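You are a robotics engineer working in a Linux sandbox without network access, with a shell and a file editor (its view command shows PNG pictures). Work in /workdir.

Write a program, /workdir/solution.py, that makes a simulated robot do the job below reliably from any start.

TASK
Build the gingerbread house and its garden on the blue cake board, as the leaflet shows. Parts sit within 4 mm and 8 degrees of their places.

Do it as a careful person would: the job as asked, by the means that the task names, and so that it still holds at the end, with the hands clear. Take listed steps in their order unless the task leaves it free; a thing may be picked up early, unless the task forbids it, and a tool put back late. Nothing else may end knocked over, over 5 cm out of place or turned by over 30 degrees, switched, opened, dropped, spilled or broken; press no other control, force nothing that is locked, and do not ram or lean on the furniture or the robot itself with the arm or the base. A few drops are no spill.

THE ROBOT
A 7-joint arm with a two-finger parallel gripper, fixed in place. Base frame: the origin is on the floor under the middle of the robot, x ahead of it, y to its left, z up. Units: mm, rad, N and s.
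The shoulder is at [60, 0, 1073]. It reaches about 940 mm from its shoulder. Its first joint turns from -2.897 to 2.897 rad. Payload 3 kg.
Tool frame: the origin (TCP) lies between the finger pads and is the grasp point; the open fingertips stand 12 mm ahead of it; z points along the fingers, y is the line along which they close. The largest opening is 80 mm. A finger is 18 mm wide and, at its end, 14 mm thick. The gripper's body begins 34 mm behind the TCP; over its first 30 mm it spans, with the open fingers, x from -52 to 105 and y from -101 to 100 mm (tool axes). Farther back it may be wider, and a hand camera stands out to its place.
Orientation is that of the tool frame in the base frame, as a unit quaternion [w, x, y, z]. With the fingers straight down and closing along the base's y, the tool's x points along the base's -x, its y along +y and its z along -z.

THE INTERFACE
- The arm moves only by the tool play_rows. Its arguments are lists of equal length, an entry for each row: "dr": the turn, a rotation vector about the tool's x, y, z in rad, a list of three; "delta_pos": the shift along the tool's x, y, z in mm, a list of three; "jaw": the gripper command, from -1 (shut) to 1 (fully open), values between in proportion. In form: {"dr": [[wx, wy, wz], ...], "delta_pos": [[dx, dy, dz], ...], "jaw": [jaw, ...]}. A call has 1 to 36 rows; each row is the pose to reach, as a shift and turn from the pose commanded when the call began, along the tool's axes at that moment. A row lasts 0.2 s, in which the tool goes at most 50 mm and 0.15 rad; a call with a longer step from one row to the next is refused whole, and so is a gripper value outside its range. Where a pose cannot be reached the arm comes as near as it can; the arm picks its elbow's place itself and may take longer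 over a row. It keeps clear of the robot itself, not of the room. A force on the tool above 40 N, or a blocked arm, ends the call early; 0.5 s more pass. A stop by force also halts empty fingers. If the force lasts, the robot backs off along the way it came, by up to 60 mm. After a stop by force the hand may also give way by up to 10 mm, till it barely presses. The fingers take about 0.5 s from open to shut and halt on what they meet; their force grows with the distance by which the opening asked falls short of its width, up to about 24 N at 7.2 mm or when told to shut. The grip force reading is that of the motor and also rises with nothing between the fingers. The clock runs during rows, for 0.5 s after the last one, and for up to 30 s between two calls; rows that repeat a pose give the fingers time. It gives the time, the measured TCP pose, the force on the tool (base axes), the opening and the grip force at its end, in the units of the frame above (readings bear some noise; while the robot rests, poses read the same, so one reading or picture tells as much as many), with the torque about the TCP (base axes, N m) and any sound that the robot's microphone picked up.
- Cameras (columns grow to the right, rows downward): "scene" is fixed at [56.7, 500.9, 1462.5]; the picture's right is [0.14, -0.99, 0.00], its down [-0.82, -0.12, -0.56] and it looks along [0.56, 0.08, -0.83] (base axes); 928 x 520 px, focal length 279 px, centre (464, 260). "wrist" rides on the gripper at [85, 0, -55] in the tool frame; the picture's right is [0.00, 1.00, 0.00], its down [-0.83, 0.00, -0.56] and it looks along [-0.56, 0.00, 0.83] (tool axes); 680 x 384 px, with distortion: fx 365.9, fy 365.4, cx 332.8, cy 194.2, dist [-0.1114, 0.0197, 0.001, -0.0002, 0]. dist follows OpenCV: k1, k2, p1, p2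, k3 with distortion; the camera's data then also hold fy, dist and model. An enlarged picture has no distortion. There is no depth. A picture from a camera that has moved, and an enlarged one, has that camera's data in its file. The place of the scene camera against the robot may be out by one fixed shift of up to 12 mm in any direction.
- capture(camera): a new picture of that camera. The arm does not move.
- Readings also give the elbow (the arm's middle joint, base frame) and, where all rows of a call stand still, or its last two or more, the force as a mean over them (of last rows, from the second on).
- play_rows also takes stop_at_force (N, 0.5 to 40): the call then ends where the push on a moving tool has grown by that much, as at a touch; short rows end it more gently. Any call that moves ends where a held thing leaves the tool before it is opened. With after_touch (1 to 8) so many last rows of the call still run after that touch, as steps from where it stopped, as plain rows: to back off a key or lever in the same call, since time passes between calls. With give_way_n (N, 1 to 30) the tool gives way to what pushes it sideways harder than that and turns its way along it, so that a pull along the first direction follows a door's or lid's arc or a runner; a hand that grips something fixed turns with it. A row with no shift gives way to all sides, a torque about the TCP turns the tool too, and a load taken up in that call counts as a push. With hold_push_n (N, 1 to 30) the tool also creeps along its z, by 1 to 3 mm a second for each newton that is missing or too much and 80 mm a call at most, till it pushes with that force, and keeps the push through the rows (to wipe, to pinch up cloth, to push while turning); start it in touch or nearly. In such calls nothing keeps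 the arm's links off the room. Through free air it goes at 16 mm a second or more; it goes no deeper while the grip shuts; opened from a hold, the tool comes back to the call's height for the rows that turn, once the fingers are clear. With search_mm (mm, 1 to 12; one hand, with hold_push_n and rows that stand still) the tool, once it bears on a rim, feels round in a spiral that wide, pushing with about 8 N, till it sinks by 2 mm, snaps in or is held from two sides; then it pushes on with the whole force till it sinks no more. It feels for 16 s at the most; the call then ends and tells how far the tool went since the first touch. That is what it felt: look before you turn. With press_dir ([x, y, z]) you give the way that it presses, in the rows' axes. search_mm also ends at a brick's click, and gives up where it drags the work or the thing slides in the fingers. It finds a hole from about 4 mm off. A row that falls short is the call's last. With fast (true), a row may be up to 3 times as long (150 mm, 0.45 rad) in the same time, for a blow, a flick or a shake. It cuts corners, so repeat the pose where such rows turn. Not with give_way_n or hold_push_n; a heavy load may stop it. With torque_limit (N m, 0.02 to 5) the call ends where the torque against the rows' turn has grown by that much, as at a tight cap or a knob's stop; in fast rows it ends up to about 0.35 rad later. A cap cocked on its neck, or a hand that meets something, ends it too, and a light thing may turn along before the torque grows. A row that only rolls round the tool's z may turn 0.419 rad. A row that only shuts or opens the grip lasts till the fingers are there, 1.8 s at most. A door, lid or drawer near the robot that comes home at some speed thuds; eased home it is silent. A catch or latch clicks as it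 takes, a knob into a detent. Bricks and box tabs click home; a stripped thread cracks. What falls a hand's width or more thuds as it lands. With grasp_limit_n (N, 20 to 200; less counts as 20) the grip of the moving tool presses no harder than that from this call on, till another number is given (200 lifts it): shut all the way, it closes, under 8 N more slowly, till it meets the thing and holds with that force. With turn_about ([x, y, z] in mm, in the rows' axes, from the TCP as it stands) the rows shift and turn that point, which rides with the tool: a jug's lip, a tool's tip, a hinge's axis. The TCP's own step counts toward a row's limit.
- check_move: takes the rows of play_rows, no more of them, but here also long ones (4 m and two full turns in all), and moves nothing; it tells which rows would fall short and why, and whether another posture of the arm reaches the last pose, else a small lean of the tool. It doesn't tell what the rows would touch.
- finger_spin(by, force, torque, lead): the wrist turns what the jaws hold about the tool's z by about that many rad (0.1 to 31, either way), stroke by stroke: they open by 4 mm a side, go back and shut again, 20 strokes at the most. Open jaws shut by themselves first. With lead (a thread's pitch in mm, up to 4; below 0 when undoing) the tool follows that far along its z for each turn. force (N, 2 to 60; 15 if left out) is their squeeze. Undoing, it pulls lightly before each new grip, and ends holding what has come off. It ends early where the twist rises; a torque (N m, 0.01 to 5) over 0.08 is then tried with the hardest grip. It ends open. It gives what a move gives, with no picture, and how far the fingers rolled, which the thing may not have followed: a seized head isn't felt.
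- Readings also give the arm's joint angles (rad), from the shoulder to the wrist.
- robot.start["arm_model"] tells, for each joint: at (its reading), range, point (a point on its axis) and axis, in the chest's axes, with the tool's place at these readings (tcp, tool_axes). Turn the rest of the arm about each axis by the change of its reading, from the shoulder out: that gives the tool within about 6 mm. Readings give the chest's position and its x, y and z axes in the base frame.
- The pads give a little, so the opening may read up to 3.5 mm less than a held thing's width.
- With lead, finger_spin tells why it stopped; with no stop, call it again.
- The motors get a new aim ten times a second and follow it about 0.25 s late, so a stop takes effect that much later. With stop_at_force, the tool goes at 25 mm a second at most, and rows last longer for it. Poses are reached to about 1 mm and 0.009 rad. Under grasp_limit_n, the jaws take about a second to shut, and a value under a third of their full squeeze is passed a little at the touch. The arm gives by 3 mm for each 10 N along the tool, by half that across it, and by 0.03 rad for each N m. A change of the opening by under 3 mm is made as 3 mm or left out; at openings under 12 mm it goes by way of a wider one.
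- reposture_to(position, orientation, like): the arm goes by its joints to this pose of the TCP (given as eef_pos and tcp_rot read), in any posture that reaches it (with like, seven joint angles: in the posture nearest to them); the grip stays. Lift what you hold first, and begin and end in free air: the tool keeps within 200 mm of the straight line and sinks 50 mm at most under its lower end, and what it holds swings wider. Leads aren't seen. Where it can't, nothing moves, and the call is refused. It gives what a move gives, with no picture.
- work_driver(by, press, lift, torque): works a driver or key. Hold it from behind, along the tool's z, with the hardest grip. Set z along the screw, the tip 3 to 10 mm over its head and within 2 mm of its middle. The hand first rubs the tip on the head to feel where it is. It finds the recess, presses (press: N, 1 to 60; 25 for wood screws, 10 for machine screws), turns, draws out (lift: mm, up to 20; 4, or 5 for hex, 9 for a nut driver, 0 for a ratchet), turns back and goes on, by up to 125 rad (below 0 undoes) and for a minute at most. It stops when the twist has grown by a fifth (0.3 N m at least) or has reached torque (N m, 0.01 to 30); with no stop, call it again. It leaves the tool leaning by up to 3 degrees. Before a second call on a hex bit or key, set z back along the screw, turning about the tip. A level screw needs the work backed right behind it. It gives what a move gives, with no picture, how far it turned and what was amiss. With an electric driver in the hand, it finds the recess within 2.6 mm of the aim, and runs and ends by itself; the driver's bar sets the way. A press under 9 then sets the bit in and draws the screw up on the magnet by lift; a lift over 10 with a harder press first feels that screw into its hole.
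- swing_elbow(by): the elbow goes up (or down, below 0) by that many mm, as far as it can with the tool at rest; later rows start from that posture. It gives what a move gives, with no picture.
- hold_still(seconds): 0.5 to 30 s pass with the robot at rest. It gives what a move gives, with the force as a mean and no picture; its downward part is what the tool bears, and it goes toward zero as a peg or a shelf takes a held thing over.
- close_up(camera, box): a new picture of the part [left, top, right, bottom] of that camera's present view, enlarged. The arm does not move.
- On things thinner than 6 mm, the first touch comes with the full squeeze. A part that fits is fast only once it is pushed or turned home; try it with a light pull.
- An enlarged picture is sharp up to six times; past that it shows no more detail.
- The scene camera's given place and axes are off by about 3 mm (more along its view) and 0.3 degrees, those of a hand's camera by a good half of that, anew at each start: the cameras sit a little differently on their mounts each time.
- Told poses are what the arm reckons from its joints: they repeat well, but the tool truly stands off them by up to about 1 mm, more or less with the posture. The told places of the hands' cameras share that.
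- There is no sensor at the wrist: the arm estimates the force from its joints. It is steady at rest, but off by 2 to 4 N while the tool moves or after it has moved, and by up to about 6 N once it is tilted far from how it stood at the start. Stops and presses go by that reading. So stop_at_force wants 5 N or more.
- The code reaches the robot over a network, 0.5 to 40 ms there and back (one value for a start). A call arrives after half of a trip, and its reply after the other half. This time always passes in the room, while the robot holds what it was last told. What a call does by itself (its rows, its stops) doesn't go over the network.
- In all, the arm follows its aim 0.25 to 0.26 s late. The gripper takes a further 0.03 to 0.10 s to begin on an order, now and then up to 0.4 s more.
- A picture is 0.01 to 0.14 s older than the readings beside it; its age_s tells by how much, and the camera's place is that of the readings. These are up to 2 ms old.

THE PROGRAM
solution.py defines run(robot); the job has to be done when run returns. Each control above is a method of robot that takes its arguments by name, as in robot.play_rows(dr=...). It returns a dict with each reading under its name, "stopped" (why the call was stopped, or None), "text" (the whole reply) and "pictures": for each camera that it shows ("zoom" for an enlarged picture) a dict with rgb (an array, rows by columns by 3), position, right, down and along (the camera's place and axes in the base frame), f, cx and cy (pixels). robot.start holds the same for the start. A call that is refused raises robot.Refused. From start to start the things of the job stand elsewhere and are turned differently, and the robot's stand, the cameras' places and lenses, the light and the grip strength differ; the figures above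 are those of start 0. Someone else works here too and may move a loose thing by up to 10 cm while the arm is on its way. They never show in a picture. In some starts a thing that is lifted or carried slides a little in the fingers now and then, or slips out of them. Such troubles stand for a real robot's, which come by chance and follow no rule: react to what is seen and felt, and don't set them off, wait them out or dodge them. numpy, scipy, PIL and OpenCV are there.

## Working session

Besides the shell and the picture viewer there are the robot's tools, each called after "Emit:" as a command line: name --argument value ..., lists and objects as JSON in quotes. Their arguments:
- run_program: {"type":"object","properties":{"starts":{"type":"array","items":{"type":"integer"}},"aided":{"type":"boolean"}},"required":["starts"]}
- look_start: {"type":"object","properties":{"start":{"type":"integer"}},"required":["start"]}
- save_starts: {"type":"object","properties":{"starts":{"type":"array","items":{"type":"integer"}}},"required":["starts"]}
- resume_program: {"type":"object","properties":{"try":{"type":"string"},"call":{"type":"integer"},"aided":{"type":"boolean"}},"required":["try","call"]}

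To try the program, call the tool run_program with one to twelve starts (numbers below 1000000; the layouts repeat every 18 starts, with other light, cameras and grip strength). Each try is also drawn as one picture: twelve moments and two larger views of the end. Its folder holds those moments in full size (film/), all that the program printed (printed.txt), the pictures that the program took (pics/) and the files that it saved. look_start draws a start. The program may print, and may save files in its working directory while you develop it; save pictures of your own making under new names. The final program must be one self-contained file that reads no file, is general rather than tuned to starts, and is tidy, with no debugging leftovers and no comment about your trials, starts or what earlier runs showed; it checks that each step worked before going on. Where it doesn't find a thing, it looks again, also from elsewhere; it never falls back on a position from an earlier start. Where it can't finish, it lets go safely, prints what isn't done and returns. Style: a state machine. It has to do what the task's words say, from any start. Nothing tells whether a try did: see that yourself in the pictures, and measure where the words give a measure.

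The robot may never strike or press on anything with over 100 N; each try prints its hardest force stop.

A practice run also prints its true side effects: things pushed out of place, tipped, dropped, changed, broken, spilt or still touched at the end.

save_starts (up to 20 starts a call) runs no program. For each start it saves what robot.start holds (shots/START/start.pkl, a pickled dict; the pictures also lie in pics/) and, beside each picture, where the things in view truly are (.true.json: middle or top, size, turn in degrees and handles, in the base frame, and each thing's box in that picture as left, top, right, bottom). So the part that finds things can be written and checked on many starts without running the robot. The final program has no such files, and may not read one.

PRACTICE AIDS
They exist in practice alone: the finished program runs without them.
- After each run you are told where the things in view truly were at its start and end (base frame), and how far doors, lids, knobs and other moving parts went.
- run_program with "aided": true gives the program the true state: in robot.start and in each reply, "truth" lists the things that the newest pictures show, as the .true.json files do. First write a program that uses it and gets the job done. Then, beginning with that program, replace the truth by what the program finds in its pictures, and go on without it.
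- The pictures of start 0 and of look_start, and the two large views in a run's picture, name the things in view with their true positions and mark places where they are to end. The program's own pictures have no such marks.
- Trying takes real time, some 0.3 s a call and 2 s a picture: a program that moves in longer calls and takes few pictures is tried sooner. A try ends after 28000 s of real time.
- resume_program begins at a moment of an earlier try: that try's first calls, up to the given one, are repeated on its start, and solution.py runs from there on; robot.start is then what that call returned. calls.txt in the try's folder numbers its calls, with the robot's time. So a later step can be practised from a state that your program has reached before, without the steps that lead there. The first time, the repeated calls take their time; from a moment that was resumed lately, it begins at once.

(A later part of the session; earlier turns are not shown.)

View /workdir/m0.png

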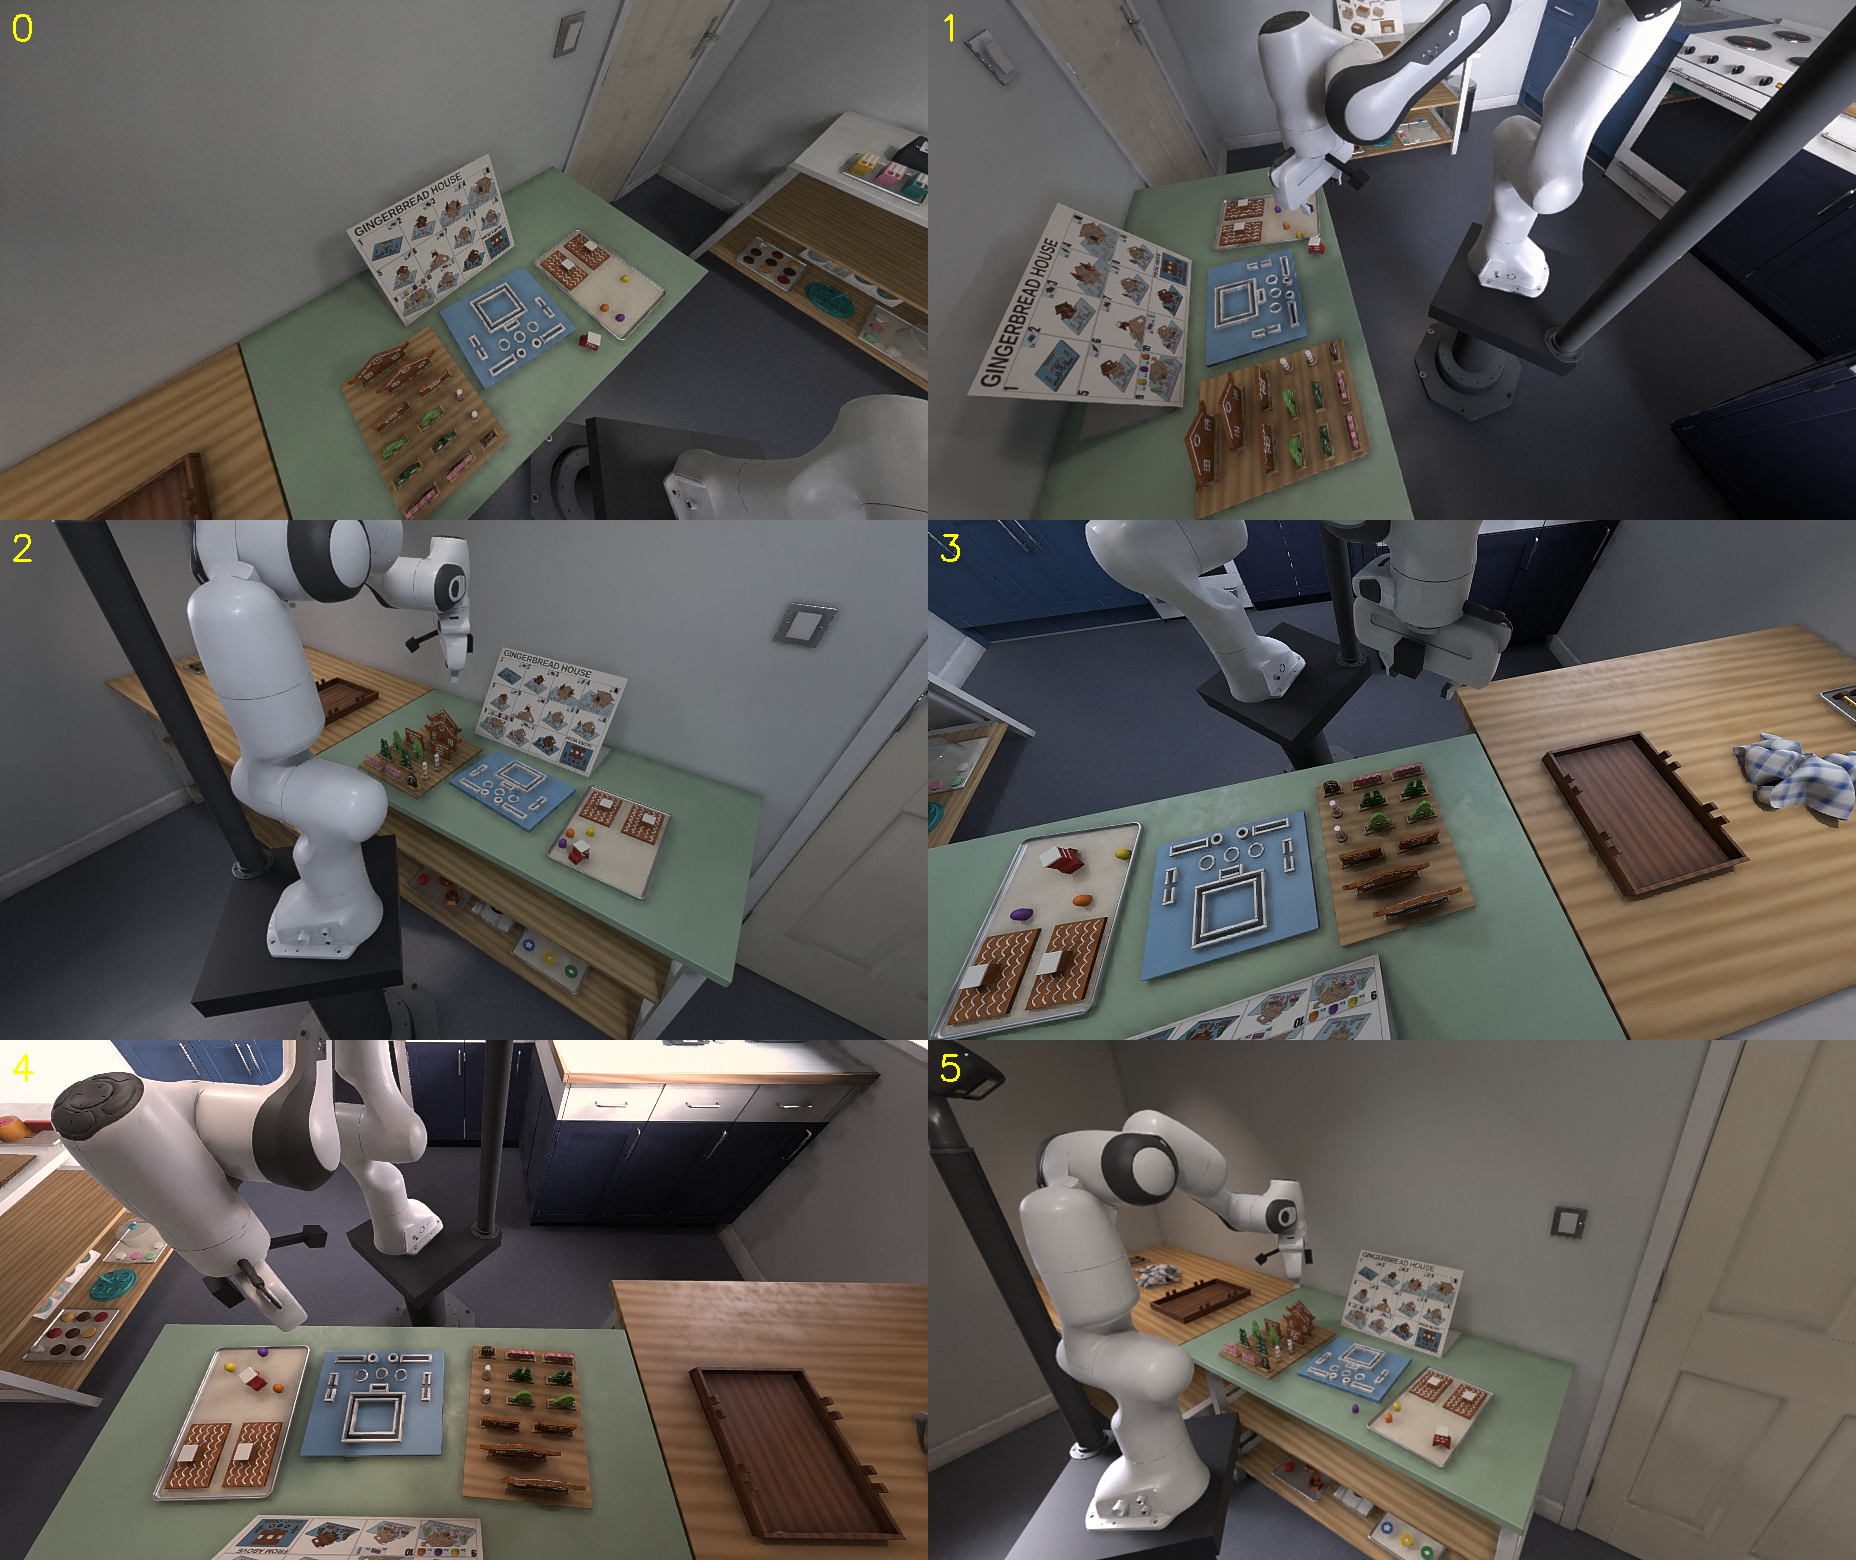

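View /workdir/m1.png

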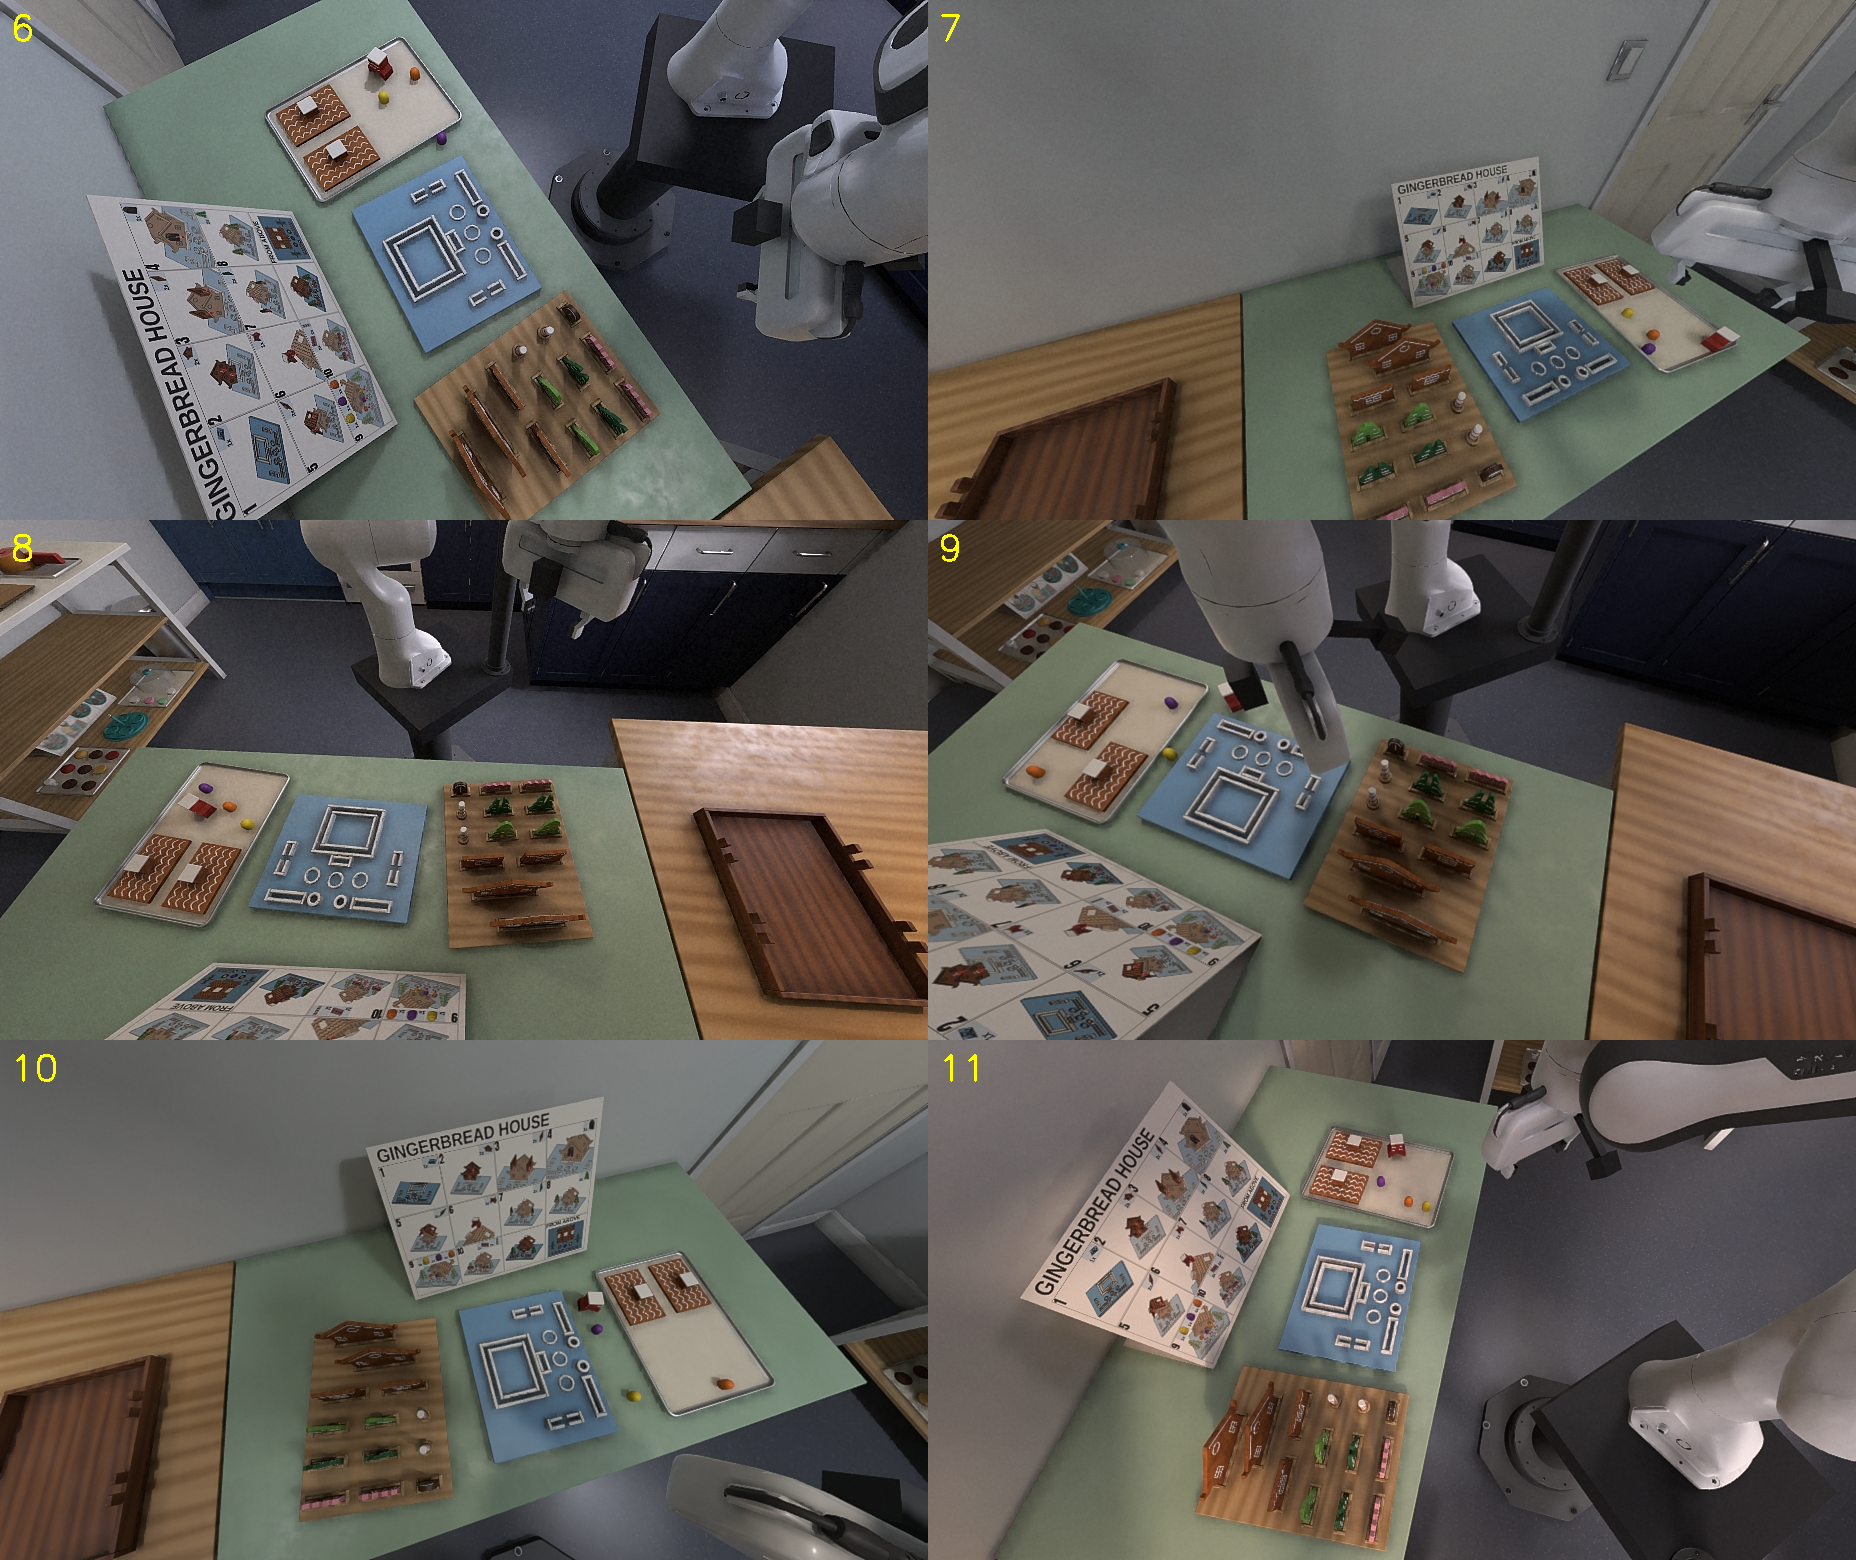

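View /workdir/m2.png

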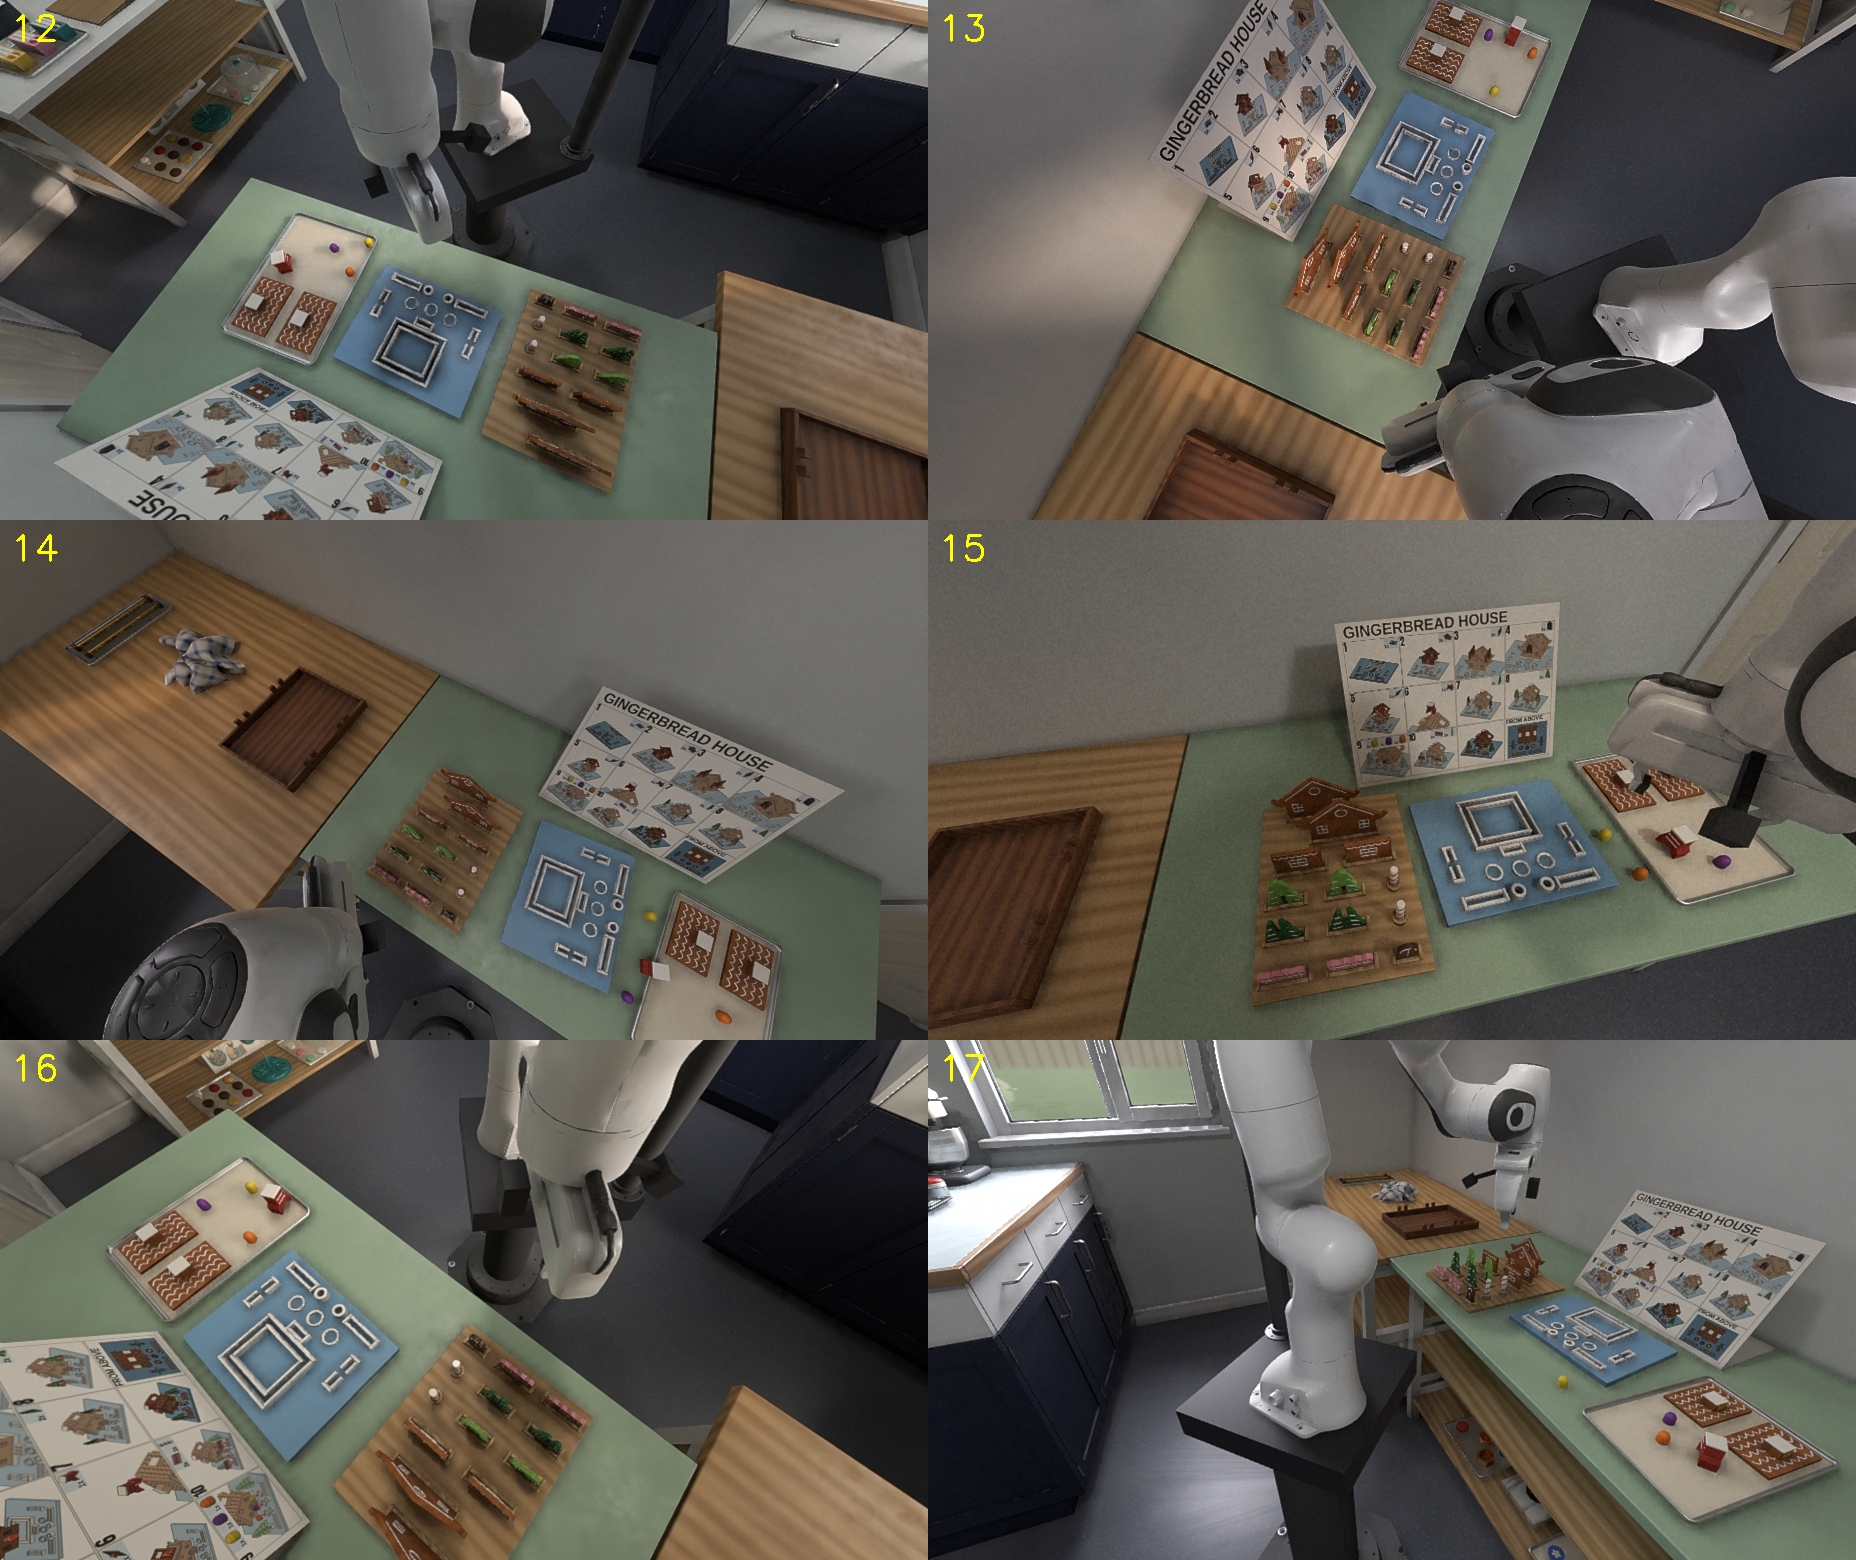

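```bash
cd /workdir; python3 -c "
import json,pickle,numpy as np
names=set()
for s in range(18):
    t=json.load(open(f'shots/{s}/pics/000_scene.true.json'))['things']
    t2=json.load(open(f'shots/{s}/pics/000_wrist.true.json'))['things']
    for x in t+t2: names.add((x['name'],tuple(x['size'])))
    d=pickle.load(open(f'shots/{s}/start.pkl','rb'))
    g=lambda n:[(x['centre'][:2],x['yaw']) for x in t if x['name']==n]
    print(s,d['eef_pos'],'board',g('cake board'),'door',g('chocolate door'),'roof',g('gingerbread roof'), d['joint angles'])
print(names)
"
```

```text
0 [-48.8, 382.4, 1053.6] board [([362.0, 427.0], -51.0)] door [([87.0, 450.0], -45.0)] roof [([551.0, 262.0], -43.0), ([631.0, 187.0], -43.0)] [1.346, -0.492, 0.475, 2.56, 0.255, 1.042, 1.639]
1 [404.2, 267.8, 1052.9] board [([573.0, 422.0], -43.0)] door [([302.0, 447.0], -44.0)] roof [([779.0, 256.0], -52.0), ([847.0, 170.0], -52.0)] [0.66, -0.314, 0.002, 2.457, 0.002, 0.998, 0.658]
2 [343.2, 442.4, 1072.3] board [([502.0, 350.0], -53.0)] door [([219.0, 384.0], -48.0)] roof [([718.0, 219.0], -43.0), ([798.0, 144.0], -43.0)] [0.998, -0.065, 0.002, 2.142, 0.002, 1.066, 1.002]
3 [79.0, 505.1, 1003.5] board [([477.0, 347.0], -44.0)] door [([226.0, 393.0], -44.0)] roof [([706.0, 198.0], -50.0), ([777.0, 114.0], -50.0)] [1.393, -0.042, 0.14, 2.304, 0.009, 0.88, 1.527]
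4 [415.3, 257.6, 1059.7] board [([397.0, 374.0], -44.0)] door [([144.0, 472.0], -49.0)] roof [([647.0, 283.0], -43.0), ([727.0, 208.0], -43.0)] [0.618, -0.314, 0.009, 2.44, 0.003, 1.016, 0.625]
5 [350.8, 436.6, 1029.9] board [([506.0, 340.0], -39.0)] door [([228.0, 380.0], -45.0)] roof [([710.0, 194.0], -48.0), ([783.0, 112.0], -48.0)] [0.983, -0.023, 0.0, 2.21, 0.0, 0.956, 0.983]
6 [114.5, 461.7, 1022.2] board [([476.0, 472.0], -47.0)] door [([241.0, 536.0], -42.0)] roof [([708.0, 345.0], -42.0), ([789.0, 270.0], -42.0)] [1.309, -0.187, 0.143, 2.414, 0.033, 0.915, 1.428]
7 [448.3, 203.1, 1034.1] board [([491.0, 336.0], -45.0)] door [([208.0, 397.0], -49.0)] roof [([736.0, 202.0], -50.0), ([807.0, 118.0], -50.0)] [0.471, -0.283, 0.01, 2.48, 0.003, 0.944, 0.478]
8 [-7.7, 406.7, 1052.1] board [([464.0, 373.0], 133.0)] door [([209.0, 427.0], -38.0)] roof [([690.0, 232.0], -51.0), ([759.0, 146.0], -51.0)] [1.065, -0.485, 0.634, 2.52, 0.326, 1.045, 1.473]
9 [392.2, 399.6, 1008.6] board [([527.0, 301.0], -45.0)] door [([264.0, 344.0], -45.0)] roof [([752.0, 175.0], -44.0), ([772.0, 32.0], -43.0)] [0.871, -0.009, 0.007, 2.251, 0.0, 0.899, 0.876]
10 [448.0, 270.5, 1044.0] board [([568.0, 442.0], 42.0)] door [([306.0, 513.0], -53.0)] roof [([819.0, 305.0], -46.0), ([895.0, 226.0], -46.0)] [0.609, -0.192, 0.0, 2.36, 0.0, 0.974, 0.609]
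11 [473.4, 106.7, 1034.5] board [([540.0, 401.0], -42.0)] door [([296.0, 452.0], -40.0)] roof [([801.0, 299.0], -47.0), ([877.0, 219.0], -47.0)] [0.253, -0.319, 0.0, 2.515, 0.0, 0.946, 0.253]
12 [352.0, 378.4, 1086.7] board [([423.0, 475.0], -49.0)] door [([147.0, 525.0], -47.0)] roof [([637.0, 346.0], -44.0), ([716.0, 270.0], -44.0)] [0.911, -0.22, 0.002, 2.274, 0.0, 1.087, 0.913]
13 [90.7, 455.1, 1004.0] board [([510.0, 302.0], -48.0)] door [([264.0, 344.0], -45.0)] roof [([746.0, 174.0], -47.0), ([821.0, 94.0], -47.0)] [1.192, -0.194, 0.309, 2.464, 0.079, 0.862, 1.445]
14 [61.5, 494.6, 993.7] board [([455.0, 456.0], 52.0)] door [([183.0, 490.0], -46.0)] roof [([677.0, 316.0], -45.0), ([754.0, 237.0], -45.0)] [1.351, -0.058, 0.216, 2.353, 0.017, 0.846, 1.555]
15 [425.8, 363.6, 994.8] board [([440.0, 515.0], -43.0)] door [([188.0, 561.0], -47.0)] roof [([691.0, 378.0], -43.0), ([771.0, 303.0], -43.0)] [0.77, 0.0, 0.012, 2.279, 0.0, 0.862, 0.782]
16 [119.1, 439.1, 1003.4] board [([498.0, 461.0], -46.0)] door [([185.0, 495.0], -44.0)] roof [([698.0, 311.0], -46.0), ([775.0, 232.0], -46.0)] [1.34, -0.223, 0.096, 2.506, 0.028, 0.859, 1.417]
17 [298.3, 408.6, 1017.4] board [([517.0, 428.0], -40.0)] door [([225.0, 463.0], -44.0)] roof [([725.0, 263.0], -50.0), ([796.0, 179.0], -50.0)] [1.04, -0.155, 0.002, 2.395, 0.0, 0.902, 1.042]
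{('gingerbread roof', (83.0, 120.0, 27.0)), ('dark tree biscuit', (52.0, 6.0, 70.0)), ('chocolate door', (30.0, 7.0, 47.0)), ('gingerbread wall', (74.0, 7.0, 58.0)), ('pale tree biscuit', (52.0, 6.0, 78.0)), ('fence wafer', (60.0, 7.0, 34.0)), ('gingerbread gable', (154.0, 7.0, 105.0)), ('cake board', (290.0, 230.0, 28.0)), ('candy stick', (12.0, 12.0, 56.0))}
```

```bash
cd /workdir; cat > solution.py <<'E'
def run(robot):
    r=robot.close_up(camera="scene",box=[395,70,645,280])
    print(r['text'])
    print({k:(v.shape if k=='rgb' else v) for k,v in r['pictures']['zoom'].items()})
    for b in ([410,105,520,185],[500,95,640,180],[415,165,525,270],[510,155,630,255],[420,205,530,270],[520,190,630,250],[470,250,700,410],[320,250,520,490],[630,220,880,400]):
        robot.close_up(camera="scene",box=b)
    print(robot.start.keys())
    print(robot.start.get('truth'))
    print(dir(robot))
E
```

```text
(no output)
```

Emit:
run_program --starts '[15]' --aided true

```text
start 15: the program ran to its end; ended at 1 s after 10 calls; force stops 0; side effects: none; picture: runs/002_start15/film.png
truly, at the start (base frame, mm): cake board middle [440.0, 515.0, 754.0], turned -43.0 degrees; gingerbread gable middle [295.0, 756.0, 802.0], turned -47.0 degrees; gingerbread wall middle [205.0, 775.0, 779.0], turned -47.0 degrees; gingerbread roof middle [691.0, 378.0, 757.0], turned -43.0 degrees; dark tree biscuit middle [111.0, 719.0, 785.0], turned -47.0 degrees; pale tree biscuit middle [150.0, 756.0, 789.0], turned -47.0 degrees; fence wafer middle [73.0, 683.0, 767.0], turned -47.0 degrees; candy stick middle [227.0, 597.0, 778.0], turned -47.0 degrees; gingerbread gable middle [306.0, 821.0, 802.0], turned -47.0 degrees; gingerbread wall middle [282.0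, 693.0, 779.0], turned -47.0 degrees; gingerbread roof middle [771.0, 303.0, 757.0], turned -43.0 degrees; dark tree biscuit middle [173.0, 654.0, 785.0], turned -47.0 degrees; pale tree biscuit middle [211.0, 690.0, 789.0], turned -47.0 degrees; fence wafer middle [135.0, 617.0, 767.0], turned -47.0 degrees; candy stick middle [265.0, 634.0, 778.0], turned -47.0 degrees; chocolate door middle [188.0, 561.0, 773.0], turned -47.0 degrees
truly, at the end (base frame, mm): cake board middle [440.0, 515.0, 754.0], turned -43.0 degrees; gingerbread gable middle [295.0, 756.0, 802.0], turned -47.0 degrees; gingerbread wall middle [205.0, 775.0, 779.0], turned -47.0 degrees; gingerbread roof middle [691.0, 378.0, 757.0], turned -43.0 degrees; dark tree biscuit middle [111.0, 719.0, 785.0], turned -47.0 degrees; pale tree biscuit middle [150.0, 756.0, 789.0], turned -47.0 degrees; fence wafer middle [73.0, 683.0, 767.0], turned -47.0 degrees; candy stick middle [227.0, 597.0, 778.0], turned -47.0 degrees; gingerbread gable middle [306.0, 821.0, 802.0], turned -47.0 degrees; gingerbread wall middle [282.0, 693.0, 779.0], turned -47.0 degrees; gingerbread roof middle [771.0, 303.0, 757.0], turned -43.0 degrees; dark tree biscuit middle [173.0, 654.0, 785.0], turned -47.0 degrees; pale tree biscuit middle [211.0, 690.0, 789.0], turned -47.0 degrees; fence wafer middle [135.0, 617.0, 767.0], turned -47.0 degrees; candy stick middle [265.0, 634.0, 778.0], turned -47.0 degrees; chocolate door middle [188.0, 561.0, 773.0], turned -47.0 degrees
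p_z': [750.0, 855.0]}, {'name': 'gingerbread wall', 'centre': [205.0, 775.0, 779.0], 'size': [74.0, 7.0, 58.0], 'yaw': -47.0, 'tilt': 0, 'foot_top_z': [750.0, 808.0]}, {'name': 'gingerbread roof', 'centre': [691.0, 378.0, 757.0], 'size': [83.0, 120.0, 27.0], 'yaw': -43.0, 'tilt': 0, 'foot_top_z': [744.0, 771.0]}, {'name': 'dark tree biscuit', 'centre': [111.0, 719.0, 785.0], 'size': [52.0, 6.0, 70.0], 'yaw': -47.0, 'tilt': 0, 'foot_top_z': [750.0, 820.0]}, {'name': 'pale tree biscuit', 'centre': [150.0, 756.0, 789.0], 'size': [52.0, 6.0, 78.0], 'yaw': -47.0, 'tilt': 0, 'foot_top_z': [750.0, 828.0]}, {'name': 'fence wafer', 'centre': [73.0, 683.0, 767.0], 'size': [60.0, 7.0, 34.0], 'yaw': -47.0, 'tilt': 0, 'foot_top_z': [750.0, 784.0]}, {'name': 'candy stick', 'centre': [227.0, 597.0, 778.0], 'size': [12.0, 12.0, 56.0], 'yaw': -47.0, 'tilt': 0, 'foot_top_z': [750.0, 806.0]}, {'name': 'gingerbread gable', 'centre': [306.0, 821.0, 802.0], 'size': [154.0, 7.0, 105.0], 'yaw': -47.0, 'tilt': 0, 'foot_top_z': [750.0, 855.0]}, {'name': 'gingerbread wall', 'centre': [282.0, 693.0, 779.0], 'size': [74.0, 7.0, 58.0], 'yaw': -47.0, 'tilt': 0, 'foot_top_z': [750.0, 808.0]}, {'name': 'gingerbread roof', 'centre': [771.0, 303.0, 757.0], 'size': [83.0, 120.0, 27.0], 'yaw': -43.0, 'tilt': 0, 'foot_top_z': [744.0, 771.0]}, {'name': 'dark tree biscuit', 'centre': [173.0, 654.0, 785.0], 'size': [52.0, 6.0, 70.0], 'yaw': -47.0, 'tilt': 0, 'foot_top_z': [750.0, 820.0]}, {'name': 'pale tree biscuit', 'centre': [211.0, 690.0, 789.0], 'size': [52.0, 6.0, 78.0], 'yaw': -47.0, 'tilt': 0, 'foot_top_z': [750.0, 828.0]}, {'name': 'fence wafer', 'centre': [135.0, 617.0, 767.0], 'size': [60.0, 7.0, 34.0], 'yaw': -47.0, 'tilt': 0, 'foot_top_z': [750.0, 784.0]}, {'name': 'candy stick', 'centre': [265.0,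 634.0, 778.0], 'size': [12.0, 12.0, 56.0], 'yaw': -47.0, 'tilt': 0, 'foot_top_z': [750.0, 806.0]}, {'name': 'chocolate door', 'centre': [188.0, 561.0, 773.0], 'size': [30.0, 7.0, 47.0], 'yaw': -47.0, 'tilt': 0, 'foot_top_z': [750.0, 797.0]}]
['Refused', '__class__', '__delattr__', '__dict__', '__dir__', '__doc__', '__eq__', '__firstlineno__', '__format__', '__ge__', '__getattr__', '__getattribute__', '__getstate__', '__gt__', '__hash__', '__init__', '__init_subclass__', '__le__', '__lt__', '__module__', '__ne__', '__new__', '__reduce__', '__reduce_ex__', '__repr__', '__setattr__', '__sizeof__', '__static_attributes__', '__str__', '__subclasshook__', '__weakref__', '_answer', '_n', 'start']
```

```bash
cd /workdir; ls -R runs/002_start15; head -c 1500 runs/002_start15/printed.txt; cat runs/002_start15/calls.txt
```

```text
runs/002_start15:
calls.txt
film
film.png
pics
printed.txt
solution.py

runs/002_start15/film:
00_0s.png
01_0s.png
02_0s.png
03_0s.png
04_0s.png
05_0s.png
06_1s.png
07_1s.png
08_1s.png
09_1s.png
10_1s.png
11_1s.png

runs/002_start15/pics:
000_scene.json
000_scene.png
000_wrist.json
000_wrist.png
001_zoom.json
001_zoom.png
002_zoom.json
002_zoom.png
003_zoom.json
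003_zoom.png
004_zoom.json
004_zoom.png
005_zoom.json
005_zoom.png
006_zoom.json
006_zoom.png
007_zoom.json
007_zoom.png
008_zoom.json
008_zoom.png
009_zoom.json
009_zoom.png
010_zoom.json
010_zoom.png
2.48 times; it has an f, cx and cy of its own
{'position': array([  56.5,  504.3, 1303.3]), 'right': array([ 0.5526, -0.8334,  0.    ]), 'down': array([-0.631 , -0.4184, -0.6533]), 'along': array([ 0.5445,  0.361 , -0.7571]), 'f': 902.9, 'cx': 325.3, 'cy': 470.5, 'age_s': 0.09, 'rgb': (520, 928, 3)}
dict_keys(['stopped', 'text', 'time_s', 'eef_pos', 'tcp_rot', 'force', 'torque', 'width', 'grasp_force', 'joint angles', 'elbow', 'chest position', 'chest axes', 'truth', 'pictures', 'arm_model'])
[{'name': 'cake board', 'centre': [440.0, 515.0, 754.0], 'size': [290.0, 230.0, 28.0], 'yaw': -43.0, 'tilt': 0, 'foot_top_z': [740.0, 768.0]}, {'name': 'gingerbread gable', 'centre': [295.0, 756.0, 802.0], 'size': [154.0, 7.0, 105.0], 'yaw': -47.0, 'tilt': 0, 'foot_top_z': [750.0, 855.0]}, {'name': 'gingerbread wall', 'centre': [205.0, 775.0, 779.0], 'size': [74.0, 7.0, 58.0], 'yaw': -47.0, 'tilt': 0, 'foot_top_z': [750.0, 808.0]}, {'name': 'gingerbread roof', 'centre': [691.0, 378.0, 757.0], 'size': [83.0, 120.0, 27.0], 'yaw': -43.0, 'tilt': 0, 'foot_top_z': [744.0, 771.0]}, {'name': 'dark tree biscuit', 'centre': [111.0, 719.0, 785.0], 'size': [52.0, 6.0, 70.0], 'yaw': -47.0, 'tilt': 0, 'foot_top_z': [750.0, 820.0]}, {'name': 'pale tree biscuit', 'centre': [150.0, 756.0, 789.0], 'size': [52.0, 6.0, 78.0], 'yaw': -47.0, 'tilt': 0, 'foot_top_z': [750.0, 828.0]}, {'name': 'fence wafer', 'centre': [73.0, 683.0, 767.0], 'size': [60.0, 7.0, 34.0], 'yaw': -47.0, 'tilt': 0, 'foot_top_z': [750.1 0.1 s close_up
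2 0.1 s close_up
3 0.1 s close_up
4 0.2 s close_up
5 0.2 s close_up
6 0.3 s close_up
7 0.4 s close_up
8 0.4 s close_up
9 0.5 s close_up
10 0.5 s close_up
```

View /workdir/runs/002_start15/film.png

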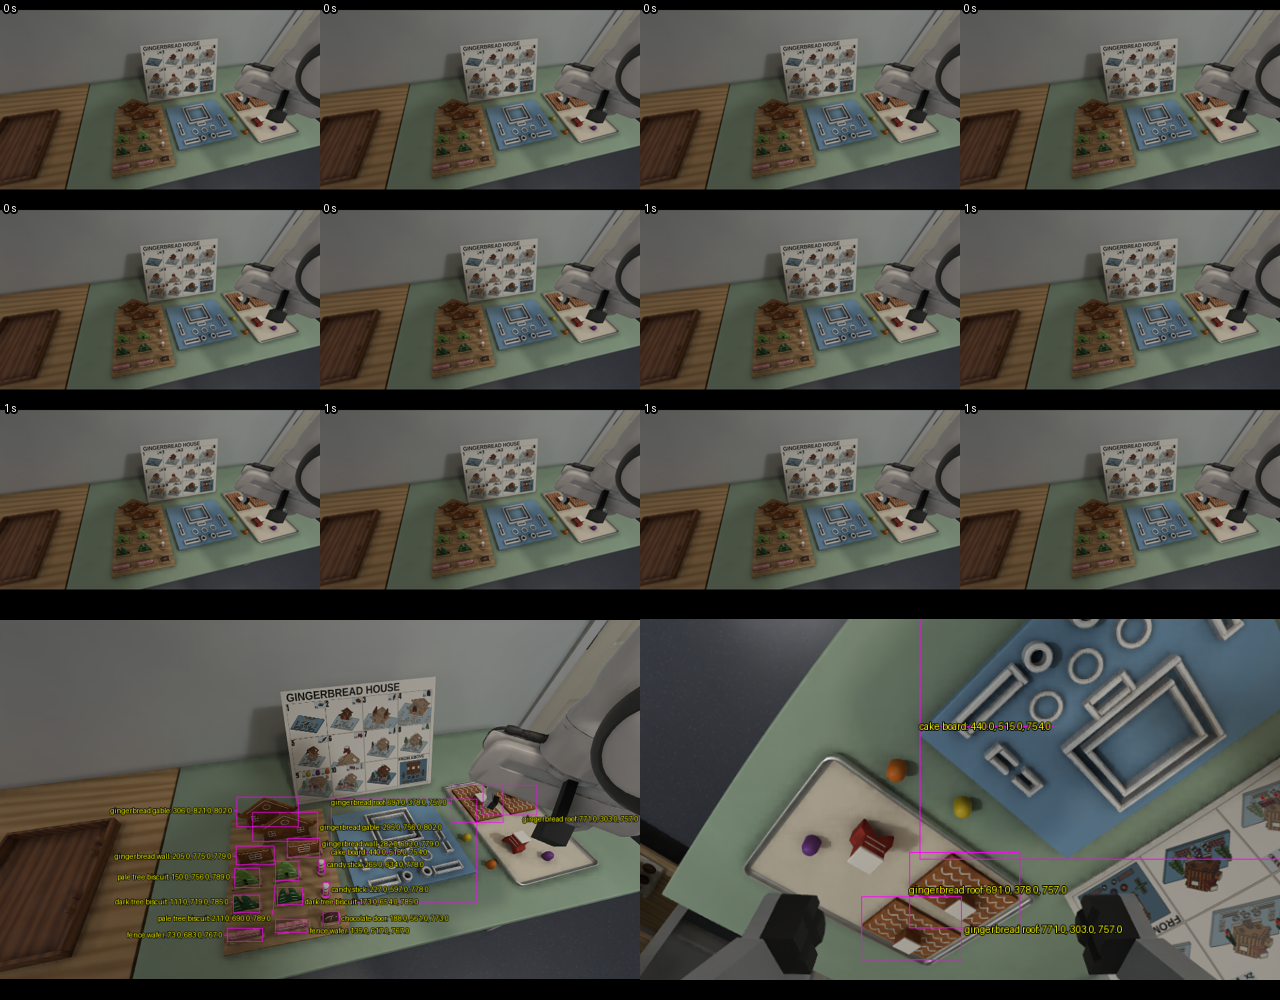

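```bash
cd /workdir; cat > mont.py <<'E'
import sys,cv2,numpy as np
def mont(files,out,cols=2,scale=1.0,label=True):
    ims=[]
    for f in files:
        im=cv2.imread(f) if isinstance(f,str) else f
        if scale!=1: im=cv2.resize(im,None,fx=scale,fy=scale,interpolation=cv2.INTER_AREA if scale<1 else cv2.INTER_CUBIC)
        if label and isinstance(f,str): cv2.putText(im,f.split('/')[-1][:-4],(5,18),0,0.55,(0,255,255),1)
        ims.append(im)
    h=max(i.shape[0] for i in ims);w=max(i.shape[1] for i in ims)
    rows=(len(ims)+cols-1)//cols
    M=np.zeros((rows*h,cols*w,3),np.uint8)
    for k,im in enumerate(ims):
        M[k//cols*h:k//cols*h+im.shape[0],k%cols*w:k%cols*w+im.shape[1]]=im
    cv2.imwrite(out,M)
if __name__=='__main__':
    mont(sys.argv[4:],sys.argv[1],int(sys.argv[2]),float(sys.argv[3]))
E
python3 mont.py m.png 2 1 runs/002_start15/pics/00[2-7]_zoom.png; python3 mont.py m1.png 2 1 runs/002_start15/pics/00[189]_zoom.png runs/002_start15/pics/010_zoom.png
```

```text
(no output)
```

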